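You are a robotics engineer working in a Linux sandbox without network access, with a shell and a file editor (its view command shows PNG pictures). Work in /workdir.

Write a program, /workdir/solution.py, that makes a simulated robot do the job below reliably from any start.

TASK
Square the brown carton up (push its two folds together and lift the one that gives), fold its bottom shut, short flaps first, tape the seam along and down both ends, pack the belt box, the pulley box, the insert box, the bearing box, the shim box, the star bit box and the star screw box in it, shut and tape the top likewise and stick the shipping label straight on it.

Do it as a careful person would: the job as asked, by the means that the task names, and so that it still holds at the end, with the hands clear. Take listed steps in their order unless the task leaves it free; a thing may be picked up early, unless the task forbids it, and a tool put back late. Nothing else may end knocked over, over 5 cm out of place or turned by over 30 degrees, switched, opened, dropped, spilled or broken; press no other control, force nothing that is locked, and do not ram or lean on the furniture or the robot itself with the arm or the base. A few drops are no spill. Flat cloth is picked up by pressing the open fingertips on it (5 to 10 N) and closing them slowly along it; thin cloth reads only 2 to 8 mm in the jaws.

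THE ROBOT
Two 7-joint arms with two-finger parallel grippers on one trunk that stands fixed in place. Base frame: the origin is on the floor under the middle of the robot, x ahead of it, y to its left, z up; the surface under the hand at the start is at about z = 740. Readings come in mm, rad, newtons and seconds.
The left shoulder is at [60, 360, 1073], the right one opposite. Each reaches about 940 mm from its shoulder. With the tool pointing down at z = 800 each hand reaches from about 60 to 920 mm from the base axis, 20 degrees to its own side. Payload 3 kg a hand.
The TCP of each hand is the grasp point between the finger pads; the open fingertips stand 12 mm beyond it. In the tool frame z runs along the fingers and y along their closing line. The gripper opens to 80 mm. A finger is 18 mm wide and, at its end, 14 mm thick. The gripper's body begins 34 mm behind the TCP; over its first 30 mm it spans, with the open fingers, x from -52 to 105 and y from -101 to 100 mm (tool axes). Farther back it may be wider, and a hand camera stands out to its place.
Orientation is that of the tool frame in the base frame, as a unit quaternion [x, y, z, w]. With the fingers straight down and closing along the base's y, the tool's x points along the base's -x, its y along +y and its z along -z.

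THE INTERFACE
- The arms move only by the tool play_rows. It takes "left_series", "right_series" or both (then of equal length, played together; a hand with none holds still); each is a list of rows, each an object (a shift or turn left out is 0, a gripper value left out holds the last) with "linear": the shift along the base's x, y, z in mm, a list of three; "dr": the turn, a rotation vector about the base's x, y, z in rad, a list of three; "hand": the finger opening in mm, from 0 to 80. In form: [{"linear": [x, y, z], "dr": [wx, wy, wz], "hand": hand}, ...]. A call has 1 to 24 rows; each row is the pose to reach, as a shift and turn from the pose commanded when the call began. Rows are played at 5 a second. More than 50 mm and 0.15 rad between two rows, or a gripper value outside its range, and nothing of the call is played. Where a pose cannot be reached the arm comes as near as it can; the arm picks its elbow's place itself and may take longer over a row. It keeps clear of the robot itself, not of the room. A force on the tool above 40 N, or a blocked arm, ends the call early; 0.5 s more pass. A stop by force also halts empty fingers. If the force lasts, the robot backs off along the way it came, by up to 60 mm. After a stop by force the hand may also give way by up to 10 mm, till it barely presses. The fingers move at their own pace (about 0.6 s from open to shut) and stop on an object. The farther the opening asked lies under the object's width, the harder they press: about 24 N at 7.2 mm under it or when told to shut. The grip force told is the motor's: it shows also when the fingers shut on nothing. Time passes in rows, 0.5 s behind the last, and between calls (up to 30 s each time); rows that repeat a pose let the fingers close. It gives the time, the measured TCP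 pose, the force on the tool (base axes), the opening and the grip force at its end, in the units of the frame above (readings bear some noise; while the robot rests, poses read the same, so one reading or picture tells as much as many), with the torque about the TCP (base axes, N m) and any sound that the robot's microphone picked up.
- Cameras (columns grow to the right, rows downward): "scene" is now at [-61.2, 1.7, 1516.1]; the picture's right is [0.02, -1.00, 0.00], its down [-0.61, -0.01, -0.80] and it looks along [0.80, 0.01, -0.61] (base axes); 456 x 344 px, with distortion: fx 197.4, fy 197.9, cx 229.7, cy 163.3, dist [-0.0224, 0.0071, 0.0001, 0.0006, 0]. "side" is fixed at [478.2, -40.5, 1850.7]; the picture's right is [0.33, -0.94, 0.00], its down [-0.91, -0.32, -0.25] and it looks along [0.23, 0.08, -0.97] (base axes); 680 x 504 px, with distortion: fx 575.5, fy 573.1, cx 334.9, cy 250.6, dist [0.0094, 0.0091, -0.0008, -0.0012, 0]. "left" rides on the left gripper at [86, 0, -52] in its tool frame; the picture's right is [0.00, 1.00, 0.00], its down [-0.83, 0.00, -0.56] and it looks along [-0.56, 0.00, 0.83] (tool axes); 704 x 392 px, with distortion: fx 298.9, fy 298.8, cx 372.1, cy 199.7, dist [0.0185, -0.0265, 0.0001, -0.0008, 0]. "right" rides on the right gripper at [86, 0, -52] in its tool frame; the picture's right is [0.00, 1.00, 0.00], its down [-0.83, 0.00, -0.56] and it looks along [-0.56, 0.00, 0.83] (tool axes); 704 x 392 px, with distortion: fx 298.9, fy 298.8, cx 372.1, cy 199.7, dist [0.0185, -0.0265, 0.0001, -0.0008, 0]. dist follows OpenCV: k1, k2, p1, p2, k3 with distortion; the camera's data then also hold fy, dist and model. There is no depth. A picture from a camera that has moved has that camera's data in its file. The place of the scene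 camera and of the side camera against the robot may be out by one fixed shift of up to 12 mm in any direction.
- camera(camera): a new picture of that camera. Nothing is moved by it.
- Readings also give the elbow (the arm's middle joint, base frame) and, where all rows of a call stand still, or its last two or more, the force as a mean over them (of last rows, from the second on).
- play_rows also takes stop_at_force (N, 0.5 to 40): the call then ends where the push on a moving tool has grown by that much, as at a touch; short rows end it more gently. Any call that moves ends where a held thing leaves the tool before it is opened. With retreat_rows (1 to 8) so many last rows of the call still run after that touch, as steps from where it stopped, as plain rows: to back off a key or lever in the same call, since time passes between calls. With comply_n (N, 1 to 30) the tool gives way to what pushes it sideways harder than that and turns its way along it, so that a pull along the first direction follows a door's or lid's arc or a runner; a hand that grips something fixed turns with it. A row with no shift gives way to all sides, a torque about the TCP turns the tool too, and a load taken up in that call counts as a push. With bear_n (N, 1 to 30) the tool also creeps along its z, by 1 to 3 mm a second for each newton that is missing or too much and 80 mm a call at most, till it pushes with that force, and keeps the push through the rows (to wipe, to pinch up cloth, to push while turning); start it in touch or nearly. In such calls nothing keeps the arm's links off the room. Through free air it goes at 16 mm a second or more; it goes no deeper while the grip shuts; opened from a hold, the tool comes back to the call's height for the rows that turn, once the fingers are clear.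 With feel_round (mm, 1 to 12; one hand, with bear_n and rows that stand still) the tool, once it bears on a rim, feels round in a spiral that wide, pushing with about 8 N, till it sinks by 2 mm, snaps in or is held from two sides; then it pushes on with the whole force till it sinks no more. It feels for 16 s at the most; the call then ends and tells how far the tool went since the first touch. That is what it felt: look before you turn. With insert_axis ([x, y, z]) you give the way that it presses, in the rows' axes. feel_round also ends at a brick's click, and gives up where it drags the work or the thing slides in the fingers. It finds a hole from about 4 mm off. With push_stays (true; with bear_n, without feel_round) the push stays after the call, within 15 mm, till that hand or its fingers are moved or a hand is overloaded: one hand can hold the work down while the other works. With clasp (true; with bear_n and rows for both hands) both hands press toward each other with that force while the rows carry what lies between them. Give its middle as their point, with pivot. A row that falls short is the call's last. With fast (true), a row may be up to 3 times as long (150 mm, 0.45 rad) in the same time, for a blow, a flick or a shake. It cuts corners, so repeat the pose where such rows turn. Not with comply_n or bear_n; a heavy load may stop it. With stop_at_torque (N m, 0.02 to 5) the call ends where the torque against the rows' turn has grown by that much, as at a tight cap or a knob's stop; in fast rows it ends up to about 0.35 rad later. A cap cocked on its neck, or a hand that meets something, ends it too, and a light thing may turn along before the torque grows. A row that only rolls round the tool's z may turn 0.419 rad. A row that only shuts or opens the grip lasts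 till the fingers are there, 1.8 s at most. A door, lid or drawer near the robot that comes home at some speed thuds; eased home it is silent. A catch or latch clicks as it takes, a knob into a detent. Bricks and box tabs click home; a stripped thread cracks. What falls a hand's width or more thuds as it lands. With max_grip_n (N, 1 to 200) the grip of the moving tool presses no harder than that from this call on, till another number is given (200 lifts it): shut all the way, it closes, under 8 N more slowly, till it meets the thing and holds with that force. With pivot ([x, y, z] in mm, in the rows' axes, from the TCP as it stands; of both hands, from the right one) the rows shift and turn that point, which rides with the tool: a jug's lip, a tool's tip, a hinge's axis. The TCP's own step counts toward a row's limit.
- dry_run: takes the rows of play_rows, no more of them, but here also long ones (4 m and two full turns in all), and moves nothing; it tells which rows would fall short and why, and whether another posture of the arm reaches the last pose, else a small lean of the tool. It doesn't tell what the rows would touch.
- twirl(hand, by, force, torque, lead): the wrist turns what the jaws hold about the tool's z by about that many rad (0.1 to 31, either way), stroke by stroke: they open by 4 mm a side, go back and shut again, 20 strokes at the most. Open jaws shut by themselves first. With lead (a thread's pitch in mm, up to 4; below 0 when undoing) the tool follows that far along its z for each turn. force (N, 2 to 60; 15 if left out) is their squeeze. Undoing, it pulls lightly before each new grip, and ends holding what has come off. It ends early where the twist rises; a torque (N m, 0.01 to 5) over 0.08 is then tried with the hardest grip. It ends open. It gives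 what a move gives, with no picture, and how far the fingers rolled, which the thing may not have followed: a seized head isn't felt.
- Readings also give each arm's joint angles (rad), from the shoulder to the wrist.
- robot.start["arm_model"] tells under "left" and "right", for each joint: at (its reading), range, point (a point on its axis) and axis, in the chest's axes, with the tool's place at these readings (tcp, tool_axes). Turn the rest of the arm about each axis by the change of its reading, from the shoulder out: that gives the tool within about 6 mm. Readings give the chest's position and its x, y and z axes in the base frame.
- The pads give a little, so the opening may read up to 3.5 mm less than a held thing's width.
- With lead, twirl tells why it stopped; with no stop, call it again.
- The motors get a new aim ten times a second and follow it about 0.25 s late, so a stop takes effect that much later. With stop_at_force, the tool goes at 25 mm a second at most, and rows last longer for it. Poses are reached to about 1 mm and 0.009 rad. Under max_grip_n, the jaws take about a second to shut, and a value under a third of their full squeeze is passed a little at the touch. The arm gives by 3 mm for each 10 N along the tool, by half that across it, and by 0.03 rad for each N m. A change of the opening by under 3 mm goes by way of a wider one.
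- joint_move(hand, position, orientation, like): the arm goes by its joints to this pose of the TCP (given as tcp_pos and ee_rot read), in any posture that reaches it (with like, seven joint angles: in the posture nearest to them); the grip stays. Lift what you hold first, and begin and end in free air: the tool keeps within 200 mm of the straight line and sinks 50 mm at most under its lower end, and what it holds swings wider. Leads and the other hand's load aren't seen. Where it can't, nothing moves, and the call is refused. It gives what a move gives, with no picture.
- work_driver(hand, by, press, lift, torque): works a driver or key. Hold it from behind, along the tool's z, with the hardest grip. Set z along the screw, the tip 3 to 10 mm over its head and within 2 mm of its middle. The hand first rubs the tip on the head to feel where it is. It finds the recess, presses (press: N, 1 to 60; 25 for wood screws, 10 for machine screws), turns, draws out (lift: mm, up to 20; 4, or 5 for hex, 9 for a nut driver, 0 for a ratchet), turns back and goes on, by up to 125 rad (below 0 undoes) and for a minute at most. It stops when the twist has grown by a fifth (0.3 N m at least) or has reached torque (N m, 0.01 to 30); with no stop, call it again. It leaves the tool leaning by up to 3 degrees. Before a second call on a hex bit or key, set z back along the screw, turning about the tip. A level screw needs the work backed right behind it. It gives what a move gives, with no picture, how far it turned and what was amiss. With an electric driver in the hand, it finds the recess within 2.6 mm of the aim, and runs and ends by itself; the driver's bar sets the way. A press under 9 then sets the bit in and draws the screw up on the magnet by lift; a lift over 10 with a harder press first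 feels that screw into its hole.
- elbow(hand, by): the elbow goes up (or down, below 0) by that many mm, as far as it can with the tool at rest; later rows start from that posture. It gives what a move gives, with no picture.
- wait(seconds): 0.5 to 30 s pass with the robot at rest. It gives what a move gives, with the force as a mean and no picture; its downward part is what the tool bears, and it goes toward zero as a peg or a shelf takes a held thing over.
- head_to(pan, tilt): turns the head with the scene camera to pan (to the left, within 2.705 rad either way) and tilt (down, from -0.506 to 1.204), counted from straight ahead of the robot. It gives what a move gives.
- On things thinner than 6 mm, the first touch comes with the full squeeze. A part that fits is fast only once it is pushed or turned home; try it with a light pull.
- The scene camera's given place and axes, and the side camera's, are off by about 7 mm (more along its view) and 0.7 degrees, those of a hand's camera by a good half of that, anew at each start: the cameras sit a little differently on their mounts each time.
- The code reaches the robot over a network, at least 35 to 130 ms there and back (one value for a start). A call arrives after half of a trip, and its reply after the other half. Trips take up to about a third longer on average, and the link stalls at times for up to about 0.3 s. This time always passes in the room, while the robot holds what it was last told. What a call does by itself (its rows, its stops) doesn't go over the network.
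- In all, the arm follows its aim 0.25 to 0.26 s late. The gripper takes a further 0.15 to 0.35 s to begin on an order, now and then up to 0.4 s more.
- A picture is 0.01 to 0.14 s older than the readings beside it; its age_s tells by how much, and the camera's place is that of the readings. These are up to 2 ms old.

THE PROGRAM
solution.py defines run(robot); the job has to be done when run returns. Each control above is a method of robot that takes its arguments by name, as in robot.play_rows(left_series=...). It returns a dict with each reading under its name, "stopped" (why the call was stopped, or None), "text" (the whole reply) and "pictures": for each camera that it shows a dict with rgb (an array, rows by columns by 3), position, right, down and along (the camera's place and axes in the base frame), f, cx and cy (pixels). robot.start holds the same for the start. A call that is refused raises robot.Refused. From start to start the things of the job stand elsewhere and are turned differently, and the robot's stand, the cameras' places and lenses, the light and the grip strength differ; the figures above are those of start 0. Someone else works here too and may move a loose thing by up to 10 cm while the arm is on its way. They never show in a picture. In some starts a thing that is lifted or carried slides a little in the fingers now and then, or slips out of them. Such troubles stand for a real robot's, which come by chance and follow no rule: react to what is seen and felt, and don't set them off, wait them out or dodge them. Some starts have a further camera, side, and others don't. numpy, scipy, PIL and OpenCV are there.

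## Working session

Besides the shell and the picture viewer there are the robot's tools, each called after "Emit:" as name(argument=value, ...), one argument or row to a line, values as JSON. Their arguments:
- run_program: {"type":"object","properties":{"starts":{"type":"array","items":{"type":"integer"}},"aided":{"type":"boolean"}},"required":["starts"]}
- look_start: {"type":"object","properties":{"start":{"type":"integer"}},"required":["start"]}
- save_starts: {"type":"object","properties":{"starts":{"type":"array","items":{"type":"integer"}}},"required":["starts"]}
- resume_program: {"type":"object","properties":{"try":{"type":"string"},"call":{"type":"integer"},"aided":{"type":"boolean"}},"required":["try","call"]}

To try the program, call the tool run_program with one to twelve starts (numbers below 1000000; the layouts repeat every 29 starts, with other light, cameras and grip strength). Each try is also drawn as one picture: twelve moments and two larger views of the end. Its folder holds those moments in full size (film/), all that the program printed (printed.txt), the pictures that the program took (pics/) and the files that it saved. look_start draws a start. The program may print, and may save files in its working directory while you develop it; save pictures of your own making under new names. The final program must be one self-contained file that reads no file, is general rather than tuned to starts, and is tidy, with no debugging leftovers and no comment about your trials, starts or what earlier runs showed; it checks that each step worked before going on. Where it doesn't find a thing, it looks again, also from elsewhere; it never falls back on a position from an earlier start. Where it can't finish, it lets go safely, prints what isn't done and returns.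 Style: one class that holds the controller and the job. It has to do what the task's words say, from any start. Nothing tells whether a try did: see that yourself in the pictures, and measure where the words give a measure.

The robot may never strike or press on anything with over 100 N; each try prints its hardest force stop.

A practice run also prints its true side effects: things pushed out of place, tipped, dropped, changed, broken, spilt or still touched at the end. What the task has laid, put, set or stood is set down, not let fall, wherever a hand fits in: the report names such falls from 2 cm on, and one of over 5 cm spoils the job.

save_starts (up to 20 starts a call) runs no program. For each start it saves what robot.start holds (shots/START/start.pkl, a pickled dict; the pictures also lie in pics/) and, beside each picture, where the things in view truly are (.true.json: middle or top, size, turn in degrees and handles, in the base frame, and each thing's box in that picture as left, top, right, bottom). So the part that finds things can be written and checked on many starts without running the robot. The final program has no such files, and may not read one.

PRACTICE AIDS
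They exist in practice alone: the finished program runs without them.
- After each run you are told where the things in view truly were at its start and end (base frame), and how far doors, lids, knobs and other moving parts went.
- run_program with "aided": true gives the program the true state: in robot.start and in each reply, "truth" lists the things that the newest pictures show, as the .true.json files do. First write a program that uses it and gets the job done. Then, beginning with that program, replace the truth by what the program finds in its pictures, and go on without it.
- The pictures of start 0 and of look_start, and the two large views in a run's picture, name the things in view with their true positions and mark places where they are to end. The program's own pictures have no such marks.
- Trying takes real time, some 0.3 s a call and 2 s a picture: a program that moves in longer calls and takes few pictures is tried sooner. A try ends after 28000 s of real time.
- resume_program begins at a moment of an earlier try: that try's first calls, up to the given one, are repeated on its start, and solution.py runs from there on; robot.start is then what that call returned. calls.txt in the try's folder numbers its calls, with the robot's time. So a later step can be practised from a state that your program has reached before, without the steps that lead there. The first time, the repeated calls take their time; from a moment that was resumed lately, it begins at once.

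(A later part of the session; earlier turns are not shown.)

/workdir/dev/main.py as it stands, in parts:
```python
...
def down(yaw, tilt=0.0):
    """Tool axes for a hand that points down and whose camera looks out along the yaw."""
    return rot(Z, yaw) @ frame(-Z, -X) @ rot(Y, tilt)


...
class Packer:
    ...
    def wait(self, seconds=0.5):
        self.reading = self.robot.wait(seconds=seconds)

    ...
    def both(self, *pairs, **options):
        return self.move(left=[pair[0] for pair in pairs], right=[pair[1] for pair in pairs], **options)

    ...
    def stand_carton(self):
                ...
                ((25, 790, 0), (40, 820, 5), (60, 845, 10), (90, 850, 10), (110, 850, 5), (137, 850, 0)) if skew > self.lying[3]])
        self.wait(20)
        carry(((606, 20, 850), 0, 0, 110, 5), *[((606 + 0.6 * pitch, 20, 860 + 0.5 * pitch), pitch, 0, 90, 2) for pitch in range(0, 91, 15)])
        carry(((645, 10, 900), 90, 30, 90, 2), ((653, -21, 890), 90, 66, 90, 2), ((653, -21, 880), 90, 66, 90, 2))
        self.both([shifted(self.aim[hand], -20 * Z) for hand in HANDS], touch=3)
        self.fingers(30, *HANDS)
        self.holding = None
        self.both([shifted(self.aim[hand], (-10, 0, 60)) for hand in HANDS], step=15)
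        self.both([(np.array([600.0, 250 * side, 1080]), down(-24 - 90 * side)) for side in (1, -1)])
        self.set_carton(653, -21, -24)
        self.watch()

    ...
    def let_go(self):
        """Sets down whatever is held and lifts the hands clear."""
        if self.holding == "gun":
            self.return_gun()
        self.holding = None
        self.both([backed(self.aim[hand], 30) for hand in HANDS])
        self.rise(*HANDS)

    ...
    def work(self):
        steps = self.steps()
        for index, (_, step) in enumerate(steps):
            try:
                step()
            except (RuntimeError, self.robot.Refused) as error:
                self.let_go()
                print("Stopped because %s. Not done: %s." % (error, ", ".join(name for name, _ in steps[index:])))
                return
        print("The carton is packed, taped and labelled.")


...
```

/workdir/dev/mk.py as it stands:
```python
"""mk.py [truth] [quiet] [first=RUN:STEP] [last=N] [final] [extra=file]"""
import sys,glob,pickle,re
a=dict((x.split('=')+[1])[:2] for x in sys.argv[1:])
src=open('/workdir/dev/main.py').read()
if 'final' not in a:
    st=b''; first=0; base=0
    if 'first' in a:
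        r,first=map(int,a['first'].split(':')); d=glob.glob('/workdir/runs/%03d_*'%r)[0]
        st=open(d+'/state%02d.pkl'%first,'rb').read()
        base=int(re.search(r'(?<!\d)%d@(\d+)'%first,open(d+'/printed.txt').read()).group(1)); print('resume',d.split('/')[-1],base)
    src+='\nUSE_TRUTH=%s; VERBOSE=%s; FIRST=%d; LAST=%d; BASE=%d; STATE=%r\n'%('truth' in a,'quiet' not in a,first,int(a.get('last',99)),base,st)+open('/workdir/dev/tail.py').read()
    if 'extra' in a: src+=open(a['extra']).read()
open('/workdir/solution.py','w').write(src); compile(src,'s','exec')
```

```bash
cd /workdir; head -12 runs/057_start0/printed.txt | cut -c1-330; tail -12 runs/057_start0/log.txt | cut -c1-200
```

```text
0@0
  lying v6 [678.7 138.9 -76.    2. ] err [-0.5  0.7  0.4 -0.1] m1.73 [-0.2  0.3  6.2  0.3  0.   0.2  0.9  2.4  3.4  0.2  0.4 -0. ]
  lying v8 [679. 139. -76.   2.] err [-0.7  0.4  0.5  0.5] m1.66 
  lying v10 [609.  87. -90.   2.] err [-0.6  0.2  0.5  1.4] m1.70 
  lying v12 [609.   87.  -90.   18.7] err [-1.2 -0.4  0.3  1.1] m1.71 
1@56
  #72 stand_carton:578 ['right hand out of reach, approached as far as the arm can: row 2 (row 2: joint 7 at its end (1 is at the shoulder); short by 8.0 mm and 0.14 rad)']
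FAIL squaring the carton up RuntimeError('the left hand did not reach its pose') [('stand_carton', 578), ('both', 248), ('move', 222), ('play', 241)] #72
  #73 let_go:961 ['right hand out of reach, approached as far as the arm can: row 1 (row 1: joint 7 at its end (1 is at the shoulder); short by 27.0 mm and 0.0 rad)']
Traceback (most recent call last):
  File "solution.py", line 977, in work
    step()
62 stand_carton:560 t102 [501.   78.4 785.6] F[-0.1 -0.   0.2] g3.2 | [502.4 -56.1 752.8] F[0.2 0.1 0.2] g3.1 
63 stand_carton:569 t108 [498.1 148.3 891.3] F[ 0.5 -0.2 -0.8] g3.2 | [ 497.6 -108.6  809. ] F[0.4 0.8 0.2] g3.2 
64 stand_carton:569 t110 [497.  164.5 878.5] F[-0.6 -0.8 -1.7] g3.2 | [ 497.7 -123.6  821.3] F[-0.7  0.9  0.5] g3.2 
65 stand_carton:571 t130 [497.1 164.5 878.6] F[-0.1 -0.8 -2. ] g3.2 | [ 497.6 -123.6  821.2] F[0.  0.8 1. ] g3.2 
66 stand_carton:572 t136 [578.4 133.4 986.5] F[0.3 0.4 4. ] g3.2 | [520.4 -94.6 918.8] F[ 0.7  0.4 -1.1] g3.2 
67 stand_carton:572 t140 [ 705.5  133.9 1014.5] F[ 0.2  1.3 -1. ] g3.2 | [ 616.   -94.  1012.7] F[-0.1 -1.2 -0.1] g3.2 
68 stand_carton:573 t145 [567.6  67.3 988.8] F[ 1.3  0.5 -0.6] g3.2 | [ 738.8 -108.5  989.2] F[ 0.2 -0.1 -0.3] g3.2 
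69 stand_carton:574 t146 [568.5  67.3 981.9] F[ 0.1  1.1 -0.9] g3.2 | [ 739.2 -108.5  980.9] F[ 0.3 -0.4 -0.6] g3.2 ["stopped in row 1 (left hand): the force on the tool changed by as much as was aske
70 stand_carton:575 t148 [568.   67.2 982. ] F[-0.1 -0.2 -0. ] g30.2 | [ 739.5 -109.1  981.4] F[-0.2 -0.2 -0.1] g30.5 
71 stand_carton:577 t150 [ 558.5   66.3 1041.3] F[-0.4 -0.4 -0.1] g30.2 | [ 729.8 -109.1 1040.7] F[ 0.5 -1.3 -0.5] g30.5 
72 stand_carton:578 t151 [ 561.    81.7 1045.3] F[-1.1  0.1  0.3] g30.2 | [ 724.3 -115.9 1042.7] F[-0.3 -0.1 -1. ] g30.5 ['right hand out of reach, approached as far as the arm can: row 2 (row 2: join
73 let_go:961 t152 [ 556.6   77.  1072.8] F[-0.5  0.6  0.5] g30.2 | [ 724.3 -115.6 1045.4] F[-0.2  0.  -0.2] g30.5 ['right hand out of reach, approached as far as the arm can: row 1 (row 1: joint 7 at
```

```bash
cd /workdir; python3 - <<'E'
s=open('dev/main.py').read()
s=s.replace("""        self.both([(np.array([600.0, 250 * side, 1080]), down(-24 - 90 * side)) for side in (1, -1)])
""","""        self.both(*[((np.array([600.0, 220, 1080]), down(-114)), (np.array([680.0, -200, 1080]), down(yaw))) for yaw in (170, 66)])
""")
s=s.replace("""            except (RuntimeError, self.robot.Refused) as error:
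                self.let_go()
""","""            except (RuntimeError, self.robot.Refused) as error:
                try:
                    self.let_go()
                except (RuntimeError, self.robot.Refused):
                    pass
""")
open('dev/main.py','w').write(s)
E
python3 dev/mk.py truth first=57:1
```

```text
resume 057_start0 56
```

Emit:
resume_program(
  try="057_start0",
  call=56,
  aided=true,
)

```text
start 0: the program ran to its end; ended at 341 s after 126 calls; force stops 0; side effects: pk gun on the floor; pk carton back bottom is still touched; picture: runs/058_start0/film.png
truly, at the start (base frame, mm): brown carton middle [679.0, 139.0, 742.0], turned -76.0 degrees; belt box middle [710.0, 320.0, 754.0], turned -92.0 degrees; brown carton inside top [635.0, 128.0, 823.0], turned -76.0 degrees; pulley box middle [809.0, 323.0, 755.0], turned -88.0 degrees; insert box middle [632.0, 320.0, 751.0], turned -75.0 degrees; bearing box middle [608.0, 424.0, 754.0], turned -93.0 degrees; shim box middle [876.0, 266.0, 750.0], turned -94.0 degrees; star bit box middle [792.0, 470.0, 750.0], turned -62.0 degrees; star screw box middle [713.0, 413.0, 751.0], turned -67.0 degrees; shipping label middle [810.0, -419.0, 815.0], turned -85.0 degrees; brown carton back bottom flap middle [629.0, -38.0, 751.0], turned to 0.0 degrees (shut 90.0, open 0.0); brown carton back wall middle [718.0, -16.0, 751.0], turned to 178.0 degrees (shut 90.0, open 0.0); brown carton left bottom flap middle [586.0, 147.0, 748.0], turned to 0.0 degrees (shut 90.0, open 0.0); brown carton front bottom flap middle [590.0, 117.0, 742.0], turned to 0.0 degrees (shut 90.0, open 0.0); brown carton left wall middle [671.0, 169.0, 748.0], turned to 2.0 degrees (shut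 90.0, open 0.0); red tape gun middle [744.0, -241.0, 769.0], turned 2.0 degrees
truly, at the end (base frame, mm): brown carton middle [637.0, -96.0, 871.0], turned -19.0 degrees; belt box middle [710.0, 320.0, 754.0], turned -92.0 degrees; brown carton inside top [663.0, -19.0, 916.0], turned -19.0 degrees; pulley box middle [809.0, 323.0, 755.0], turned -88.0 degrees; insert box middle [632.0, 320.0, 751.0], turned -75.0 degrees; bearing box middle [608.0, 424.0, 754.0], turned -93.0 degrees; shim box middle [876.0, 266.0, 750.0], turned -94.0 degrees; star bit box middle [792.0, 470.0, 750.0], turned -62.0 degrees; star screw box middle [713.0, 413.0, 751.0], turned -67.0 degrees; shipping label middle [810.0, -419.0, 815.0], turned -85.0 degrees; brown carton back bottom flap middle [677.0, 20.0, 922.0], turned to 90.2 degrees (shut 90.0, open 0.0); brown carton back wall middle [690.0, 58.0, 871.0], turned to 90.4 degrees (shut 90.0, open 0.0); brown carton left bottom flap middle [596.0, 4.0, 918.0], turned to 89.9 degrees (shut 90.0, open 0.0); brown carton right bottom flap middle [731.0, -42.0, 918.0], turned to 89.9 degrees (shut 90.0, open 0.0); brown carton front bottom flap middle [650.0, -58.0, 922.0], turned to 90.2 degrees (shut 90.0, open 0.0); brown carton left wall middle [558.0, 17.0, 871.0], turned to 89.6 degrees (shut 90.0, open 0.0)
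truly, parts that move: brown carton back bottom flap turns from 90 (shut) to 0 (open) degrees: 0 at the start, -41.5 to 90.3 on the way, 90.2 at the end; brown carton back wall turns from 90 (shut) to 0 (open) degrees: 178 at the start, 45 to 178 on the way, 90.4 at the end; brown carton left bottom flap turns from 90 (shut) to 0 (open) degrees: 0 at the start, -7 to 95.4 on the way, 89.9 at the end; brown carton front bottom flap turns from 90 (shut) to 0 (open) degrees: 0 at the start, -43.2 to 90.3 on the way, 90.2 at the end; brown carton left wall turns from 90 (shut) to 0 (open) degrees: 2 at the start, 2 to 135 on the way, 89.6 at the end; brown carton left top flap turns from 90 (shut) to 0 (open) degrees: 0 at the start, -0.2 to 0 on the way, -0.2 at the end; brown carton front top flap turns from 90 (shut) to 0 (open) degrees: 0 at the start, 0 to 1 on the way, 0.3 at the end; brown carton back top flap turns from 90 (shut) to 0 (open) degrees: 0 at the start, 0 to 0 on the way, 0 at the end
1@56
  stand v14 [653. -19. -24.] [-1.5 -1.4  0.   0.1] err [0.4 1.1 0.4] true [-1.5 -1.4  0.   0.1] m1.80
2@78
  stand v16 [653. -19. -24.] [-1.5 -1.4  0.   0.1] err [0.4 1.3 0.5] true [-1.5 -1.4  0.   0.1] m1.78
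  stand v18 [653. -18. -24.] [ -1.5  -1.4 -19.1 -20. ] err [1.6 1.  0.2] true [ -1.5  -1.4 -19.1 -20. ] m1.72
  stand v20 [650. -17. -23.] [ 56.3  56.3 -19.2 -20.1] err [2.  0.7 0.2] true [ 56.3  56.3 -19.2 -20.1] m1.76
3@107
  stand v22 [653. -17. -23.] [87.5 87.5 50.6 51.1] err [0.5 0.2 0.5] true [87.5 87.5 50.6 51.1] m1.80
4@126
  red tape gun v23 [ 651. -262.    2.] err None
FAIL the bottom's tape RuntimeError('the roller lost the carton') [('seal', 816), ('tape_seam', 799), ('roll', 758), ('require', 275)] #181
  #182 return_gun:733 ['stopped in row 10 (right hand): the held thing left the tool; the commanded pose is now the measured one']
Stopped because the roller lost the carton. Not done: the bottom's tape, turning the carton over, opening the top, packing the belt box, packing the pulley box, packing the insert box, packing the bearing box, packing the shim box, packing the star bit box, packing the star screw box, the top's short flaps, the top's long flaps, the top's tape, the label.
```

```bash
cd /workdir; sed -n '/== 4/,$p' runs/058_start0/log.txt | cut -c1-170
```

```text
== 4 the bottom's tape
127 take_gun:721 t249 [ 709.7  122.9 1147.6] F[-1.3  0.5  1.1] g79.8 | [ 618.6 -278.4 1098.8] F[-0.3  0.5  0.6] g79.4 
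128 seek:408 t250 [ 710.1  123.4 1147.9] F[-0.8  0.1  1.5] g79.8 | [ 640.3 -269.4  999.8] F[-1.2  0.6  0.7] g70.7 
129 look:281 t252 [ 710.3  123.2 1147.5] F[-0.  -0.1 -0.1] g79.8 | [ 640.4 -269.3  999.4] F[-0.3 -0.  -0.1] g70.7 
  red tape gun v23 [ 651. -262.    2.] err None
131 take_gun:725 t254 [ 710.   123.4 1147.7] F[-0.2 -0.5 -0.6] g79.8 | [ 696.5 -258.7  808.3] F[-0.3 -0.4  0.7] g70.7 
132 take_gun:726 t256 [ 710.3  123.2 1147.5] F[ 0.1  0.4 -0.1] g79.8 | [ 696.4 -260.3  768.1] F[ 0.9 -0.3  1. ] g70.7 
133 take_gun:727 t258 [ 710.3  123.2 1147.5] F[-0.  -0.  -0.3] g79.8 | [ 696.4 -260.5  768.3] F[-0.3  0.   0.3] g22.0 
134 take_gun:730 t260 [ 710.5  123.1 1147.3] F[-0.8 -0.1  1.6] g79.8 | [ 696.6 -257.6 1018.9] F[ 0.6 -0.9 -3.9] g21.8 
135 tape_seam:777 t263 [628.2  -7.1 991.8] F[ 1.3 -0.6  0.2] g70.0 | [ 696.5 -257.9 1019.1] F[-0.5  0.2 -4.5] g22.2 
136 tape_seam:778 t266 [628.4  -7.7 938.8] F[0.2 1.4 7.9] g29.9 | [ 696.9 -258.  1018.7] F[-0.1  0.7 -2.9] g22.2 
137 press:262 t267 [628.4  -7.8 938.8] F[-1.   1.6  7.3] g29.9 | [ 697.  -258.  1018.7] F[-0.  -0.  -4.3] g22.2 
138 press:266 t268 [628.2  -8.2 938.3] F[-1.6  1.  12. ] g29.8 | [ 696.9 -257.9 1018.8] F[ 0.1  0.1 -4.7] g22.2 
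139 press:262 t269 [628.1  -8.2 938.4] F[-1.5  1.8 11.5] g29.8 | [ 696.9 -258.  1018.8] F[-0.2  0.1 -4.1] g22.2 
140 press:266 t270 [628.1  -8.1 938.3] F[-2.   0.8 14.1] g29.8 | [ 696.8 -258.  1018.8] F[ 0.6  1.  -3.7] g22.2 
141 press:262 t271 [628.1  -8.1 938.3] F[-1.3  1.  14. ] g29.8 | [ 696.8 -258.  1018.8] F[-0.1 -0.1 -4.1] g22.2 
142 tape_seam:781 t277 [628.1  -8.1 938.3] F[-1.6 -0.1 13.4] g29.8 | [ 831.5  -91.5 1129.1] F[ 0.   0.8 -3.7] g22.1 
143 tape_seam:781 t278 [628.1  -8.2 938.3] F[-1.1  1.9 14.9] g29.8 | [ 860.  -103.6 1056. ] F[-0.1  0.2 -4.7] g22.1 
144 tape_seam:783 t279 [628.1  -8.2 938.3] F[-1.1  0.7 14.3] g29.8 | [ 859.8 -103.9 1056.3] F[ 0.3  0.1 -3.9] g22.1 
145 roll:751 t280 [628.1  -8.2 938.3] F[-1.3  0.5 14.3] g29.8 | [ 847.6  -98.7 1060.6] F[-0.3  0.2 -3.9] g22.1 
146 roll:751 t282 [628.1  -8.2 938.3] F[-1.2  0.8 14.3] g29.8 | [ 844.3  -97.2 1060.5] F[-0.1 -0.1 -3.9] g22.1 
147 roll:751 t283 [628.1  -8.2 938.3] F[-1.4  0.8 13.9] g29.8 | [ 841.6  -96.3 1060.3] F[ 2.  -0.7 -4.1] g21.8 
148 roll:751 t284 [628.1  -8.2 938.3] F[-1.3  1.3 14. ] g29.8 | [ 839.3  -95.3 1060.3] F[ 3.6 -1.6 -4.4] g22.3 ['heard: rip']
149 roll:751 t285 [628.1  -8.2 938.3] F[-1.7  1.2 14.3] g29.8 | [ 836.6  -94.3 1060.1] F[ 3.5 -1.6 -4.2] g22.0 
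150 roll:751 t287 [628.1  -8.2 938.3] F[-1.4  1.2 14.6] g29.8 | [ 834.1  -93.7 1059.9] F[ 3.9 -1.7 -3.6] g22.8 
151 roll:751 t288 [628.1  -8.2 938.3] F[-1.5  1.1 14.4] g29.8 | [ 831.3  -92.3 1080. ] F[ 4.  -1.8 -3.6] g22.9 ['heard: rip']
152 roll:751 t290 [628.1  -8.2 938.3] F[-1.7  0.9 14. ] g29.8 | [ 829.4  -90.6 1097. ] F[ 3.2 -1.2 -4.3] g23.2 ['heard: rip']
153 roll:751 t291 [628.1  -8.2 938.3] F[-1.5  1.3 14.3] g29.8 | [ 826.7  -89.7 1096.8] F[ 4.2 -1.6 -3.5] g23.1 
154 roll:751 t293 [628.1  -8.2 938.3] F[-1.5  1.1 14.3] g29.8 | [ 822.7  -87.9 1106.7] F[ 3.7 -1.5 -3. ] g23.6 
155 roll:751 t294 [628.1  -8.2 938.3] F[-1.5  0.7 14.1] g29.8 | [ 814.8  -84.  1113.7] F[ 2.7 -1.4 -0.7] g23.6 ['heard: rip']
156 roll:751 t296 [628.1  -8.2 938.3] F[-1.6  0.6 13.8] g29.8 | [ 803.4  -78.1 1118.1] F[ 2.9 -1.2 -1.2] g23.6 
157 roll:751 t297 [628.   -8.2 938.3] F[-1.6  0.9 14.1] g29.8 | [ 793.   -74.5 1120.7] F[ 3.2 -0.9 -1.6] g23.6 
158 roll:751 t299 [628.1  -8.2 938.3] F[-1.2  1.1 13.9] g29.8 | [ 791.6  -73.9 1123.9] F[ 1.8 -1.  -1.4] g23.6 
159 roll:751 t300 [628.1  -8.2 938.3] F[-1.7  0.9 13.8] g29.8 | [ 791.7  -74.1 1123.8] F[ 2.7 -1.   1.8] g23.4 
160 roll:751 t302 [628.1  -8.2 938.3] F[-1.   1.1 13.7] g29.8 | [ 762.4  -61.3 1125.6] F[-0.  -0.1  0.4] g22.0 ['heard: rip']
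161 roll:751 t303 [628.1  -8.2 938.3] F[-0.9  0.5 13.8] g29.8 | [ 762.7  -61.8 1125.5] F[ 0.4 -0.1  3.9] g22.0 
162 roll:751 t305 [628.1  -8.2 938.3] F[-0.9  0.8 13.4] g29.8 | [ 744.9  -54.2 1125.9] F[ 1.2 -0.4  7.8] g22.0 ['heard: rip']
163 roll:751 t307 [628.   -8.2 938.3] F[-0.8  0.4 13.7] g29.8 | [ 722.6  -44.5 1125.8] F[0.8 0.  8.3] g22.0 ['heard: rip']
164 tape_seam:795 t311 [679.8  47.6 955.1] F[-0.3  0.7  0.5] g79.8 | [ 722.4  -44.6 1125.7] F[1.  0.2 6.4] g22.0 
165 tape_seam:796 t313 [680.8  47.9 938.7] F[ 0.7 -0.3 11.2] g79.7 | [ 722.3  -44.6 1125.7] F[-0.2  0.1  6.6] g22.0 
166 press:262 t314 [680.8  47.9 938.7] F[-0.2  0.2 11.6] g79.7 | [ 722.2  -44.5 1125.7] F[ 0.6 -0.   6.3] g22.0 
167 press:266 t315 [680.8  47.9 938.7] F[ 0.2  0.3 11.3] g79.7 | [ 722.2  -44.5 1125.7] F[0.3 0.1 7.1] g22.0 
168 press:262 t316 [680.8  47.9 938.7] F[-0.1  0.1 11.8] g79.7 | [ 722.2  -44.5 1125.7] F[ 0.6 -0.4  6.5] g22.0 
169 press:266 t317 [680.8  47.9 938.6] F[-4.1  2.1 16.4] g79.7 | [ 722.1  -44.5 1125.7] F[ 0.4 -0.4  6.6] g22.0 
170 press:262 t318 [680.9  47.9 938.6] F[-4.4  1.8 16.4] g79.7 | [ 722.1  -44.5 1125.7] F[0.9 0.1 6.1] g22.0 
171 roll:751 t321 [681.   48.1 938.6] F[-4.   2.1 16.3] g79.7 | [ 667.4  -21.3 1127.8] F[ 0.4 -0.6  6.9] g22.0 ['heard: rip, rip']
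172 roll:751 t325 [681.   48.1 938.6] F[-4.   1.7 16.1] g79.7 | [ 601.9    6.7 1128.6] F[ 1.4 -0.5  8.3] g22.0 ['heard: rip, rip']
173 roll:751 t328 [681.   48.  938.6] F[-4.   2.1 16.1] g79.7 | [ 545.6   29.9 1127.3] F[ 1.1 -0.1  9.4] g22.0 ['heard: rip, rip']
174 roll:751 t330 [681.1  48.1 938.6] F[-4.2  2.4 17. ] g79.7 | [ 508.    45.9 1121.6] F[-0.1 -0.  -4.2] g22.0 
175 roll:751 t331 [681.2  48.1 938.6] F[-3.8  2.2 16.8] g79.7 | [ 508.3   45.9 1118.2] F[ 0.   0.2 -4. ] g22.0 
176 roll:751 t333 [681.2  48.1 938.6] F[-3.8  2.1 16.7] g79.7 | [ 507.1   46.7 1116.1] F[-2.7  1.6 -0.9] g21.9 
177 roll:751 t334 [681.2  48.1 938.6] F[-3.6  1.9 16.6] g79.7 | [ 507.1   46.7 1112.9] F[-3.1  1.2 -2.1] g22.1 ['heard: rip']
178 roll:751 t335 [681.3  48.1 938.6] F[-3.7  1.8 16.3] g79.7 | [ 506.6   46.1 1110.2] F[-2.4  0.9 -3.4] g22.1 
179 roll:751 t336 [681.3  48.  938.6] F[-3.4  1.8 16.6] g79.7 | [ 506.4   46.5 1108.4] F[-2.8  0.9 -3.8] g22.1 
180 roll:751 t338 [681.3  48.  938.6] F[-3.2  1.6 16.4] g79.7 | [ 506.4   45.5 1105.3] F[-2.3  1.2 -4.3] g22.1 
181 roll:751 t339 [681.4  47.9 938.6] F[-2.5  1.4 16.5] g79.7 | [ 506.4   46.  1101.1] F[-2.4  1.1 -4.6] g22.1 
182 return_gun:733 t341 [682.6  48.  939.1] F[-1.3 -0.1  2.1] g79.8 | [ 591.  -127.1 1080.6] F[-0.1  0.7  0.3] g0.1 ['heard: snap, rip, snap, rip, snap', 'stopped in row 
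```

View /workdir/runs/058_start0/film.png

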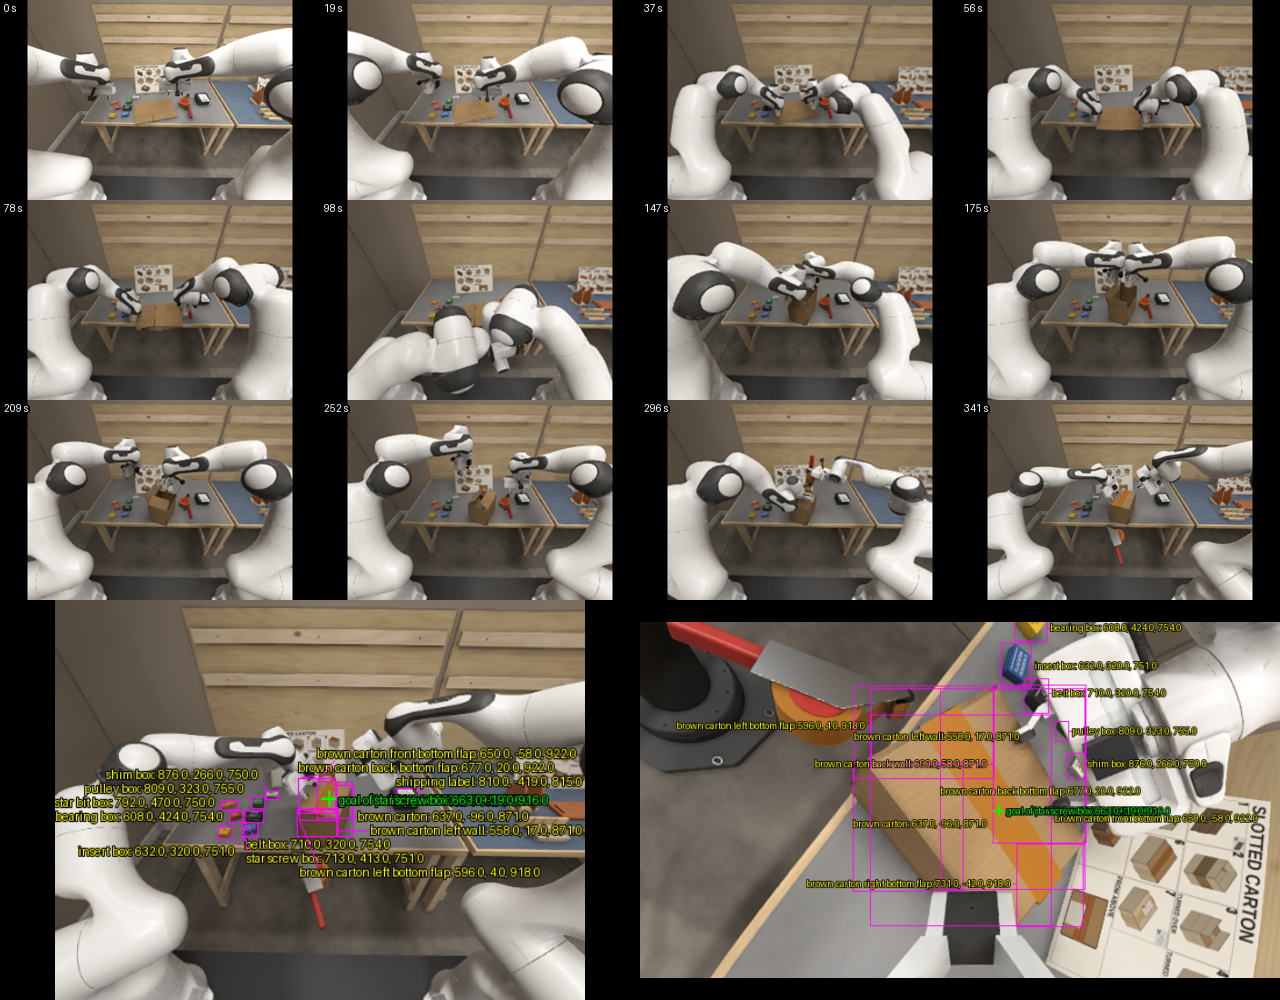

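```bash
cd /workdir; cat > solution.py <<'E'
def run(robot):
    o=robot.play_rows(left_series=[{'hand':0}]*4,right_series=[{'hand':0}]*4)
    o=robot.wait(seconds=1)
    print('GRIP',o['left_gripper_force'],o['right_gripper_force'])
E
```

```text
(no output)
```

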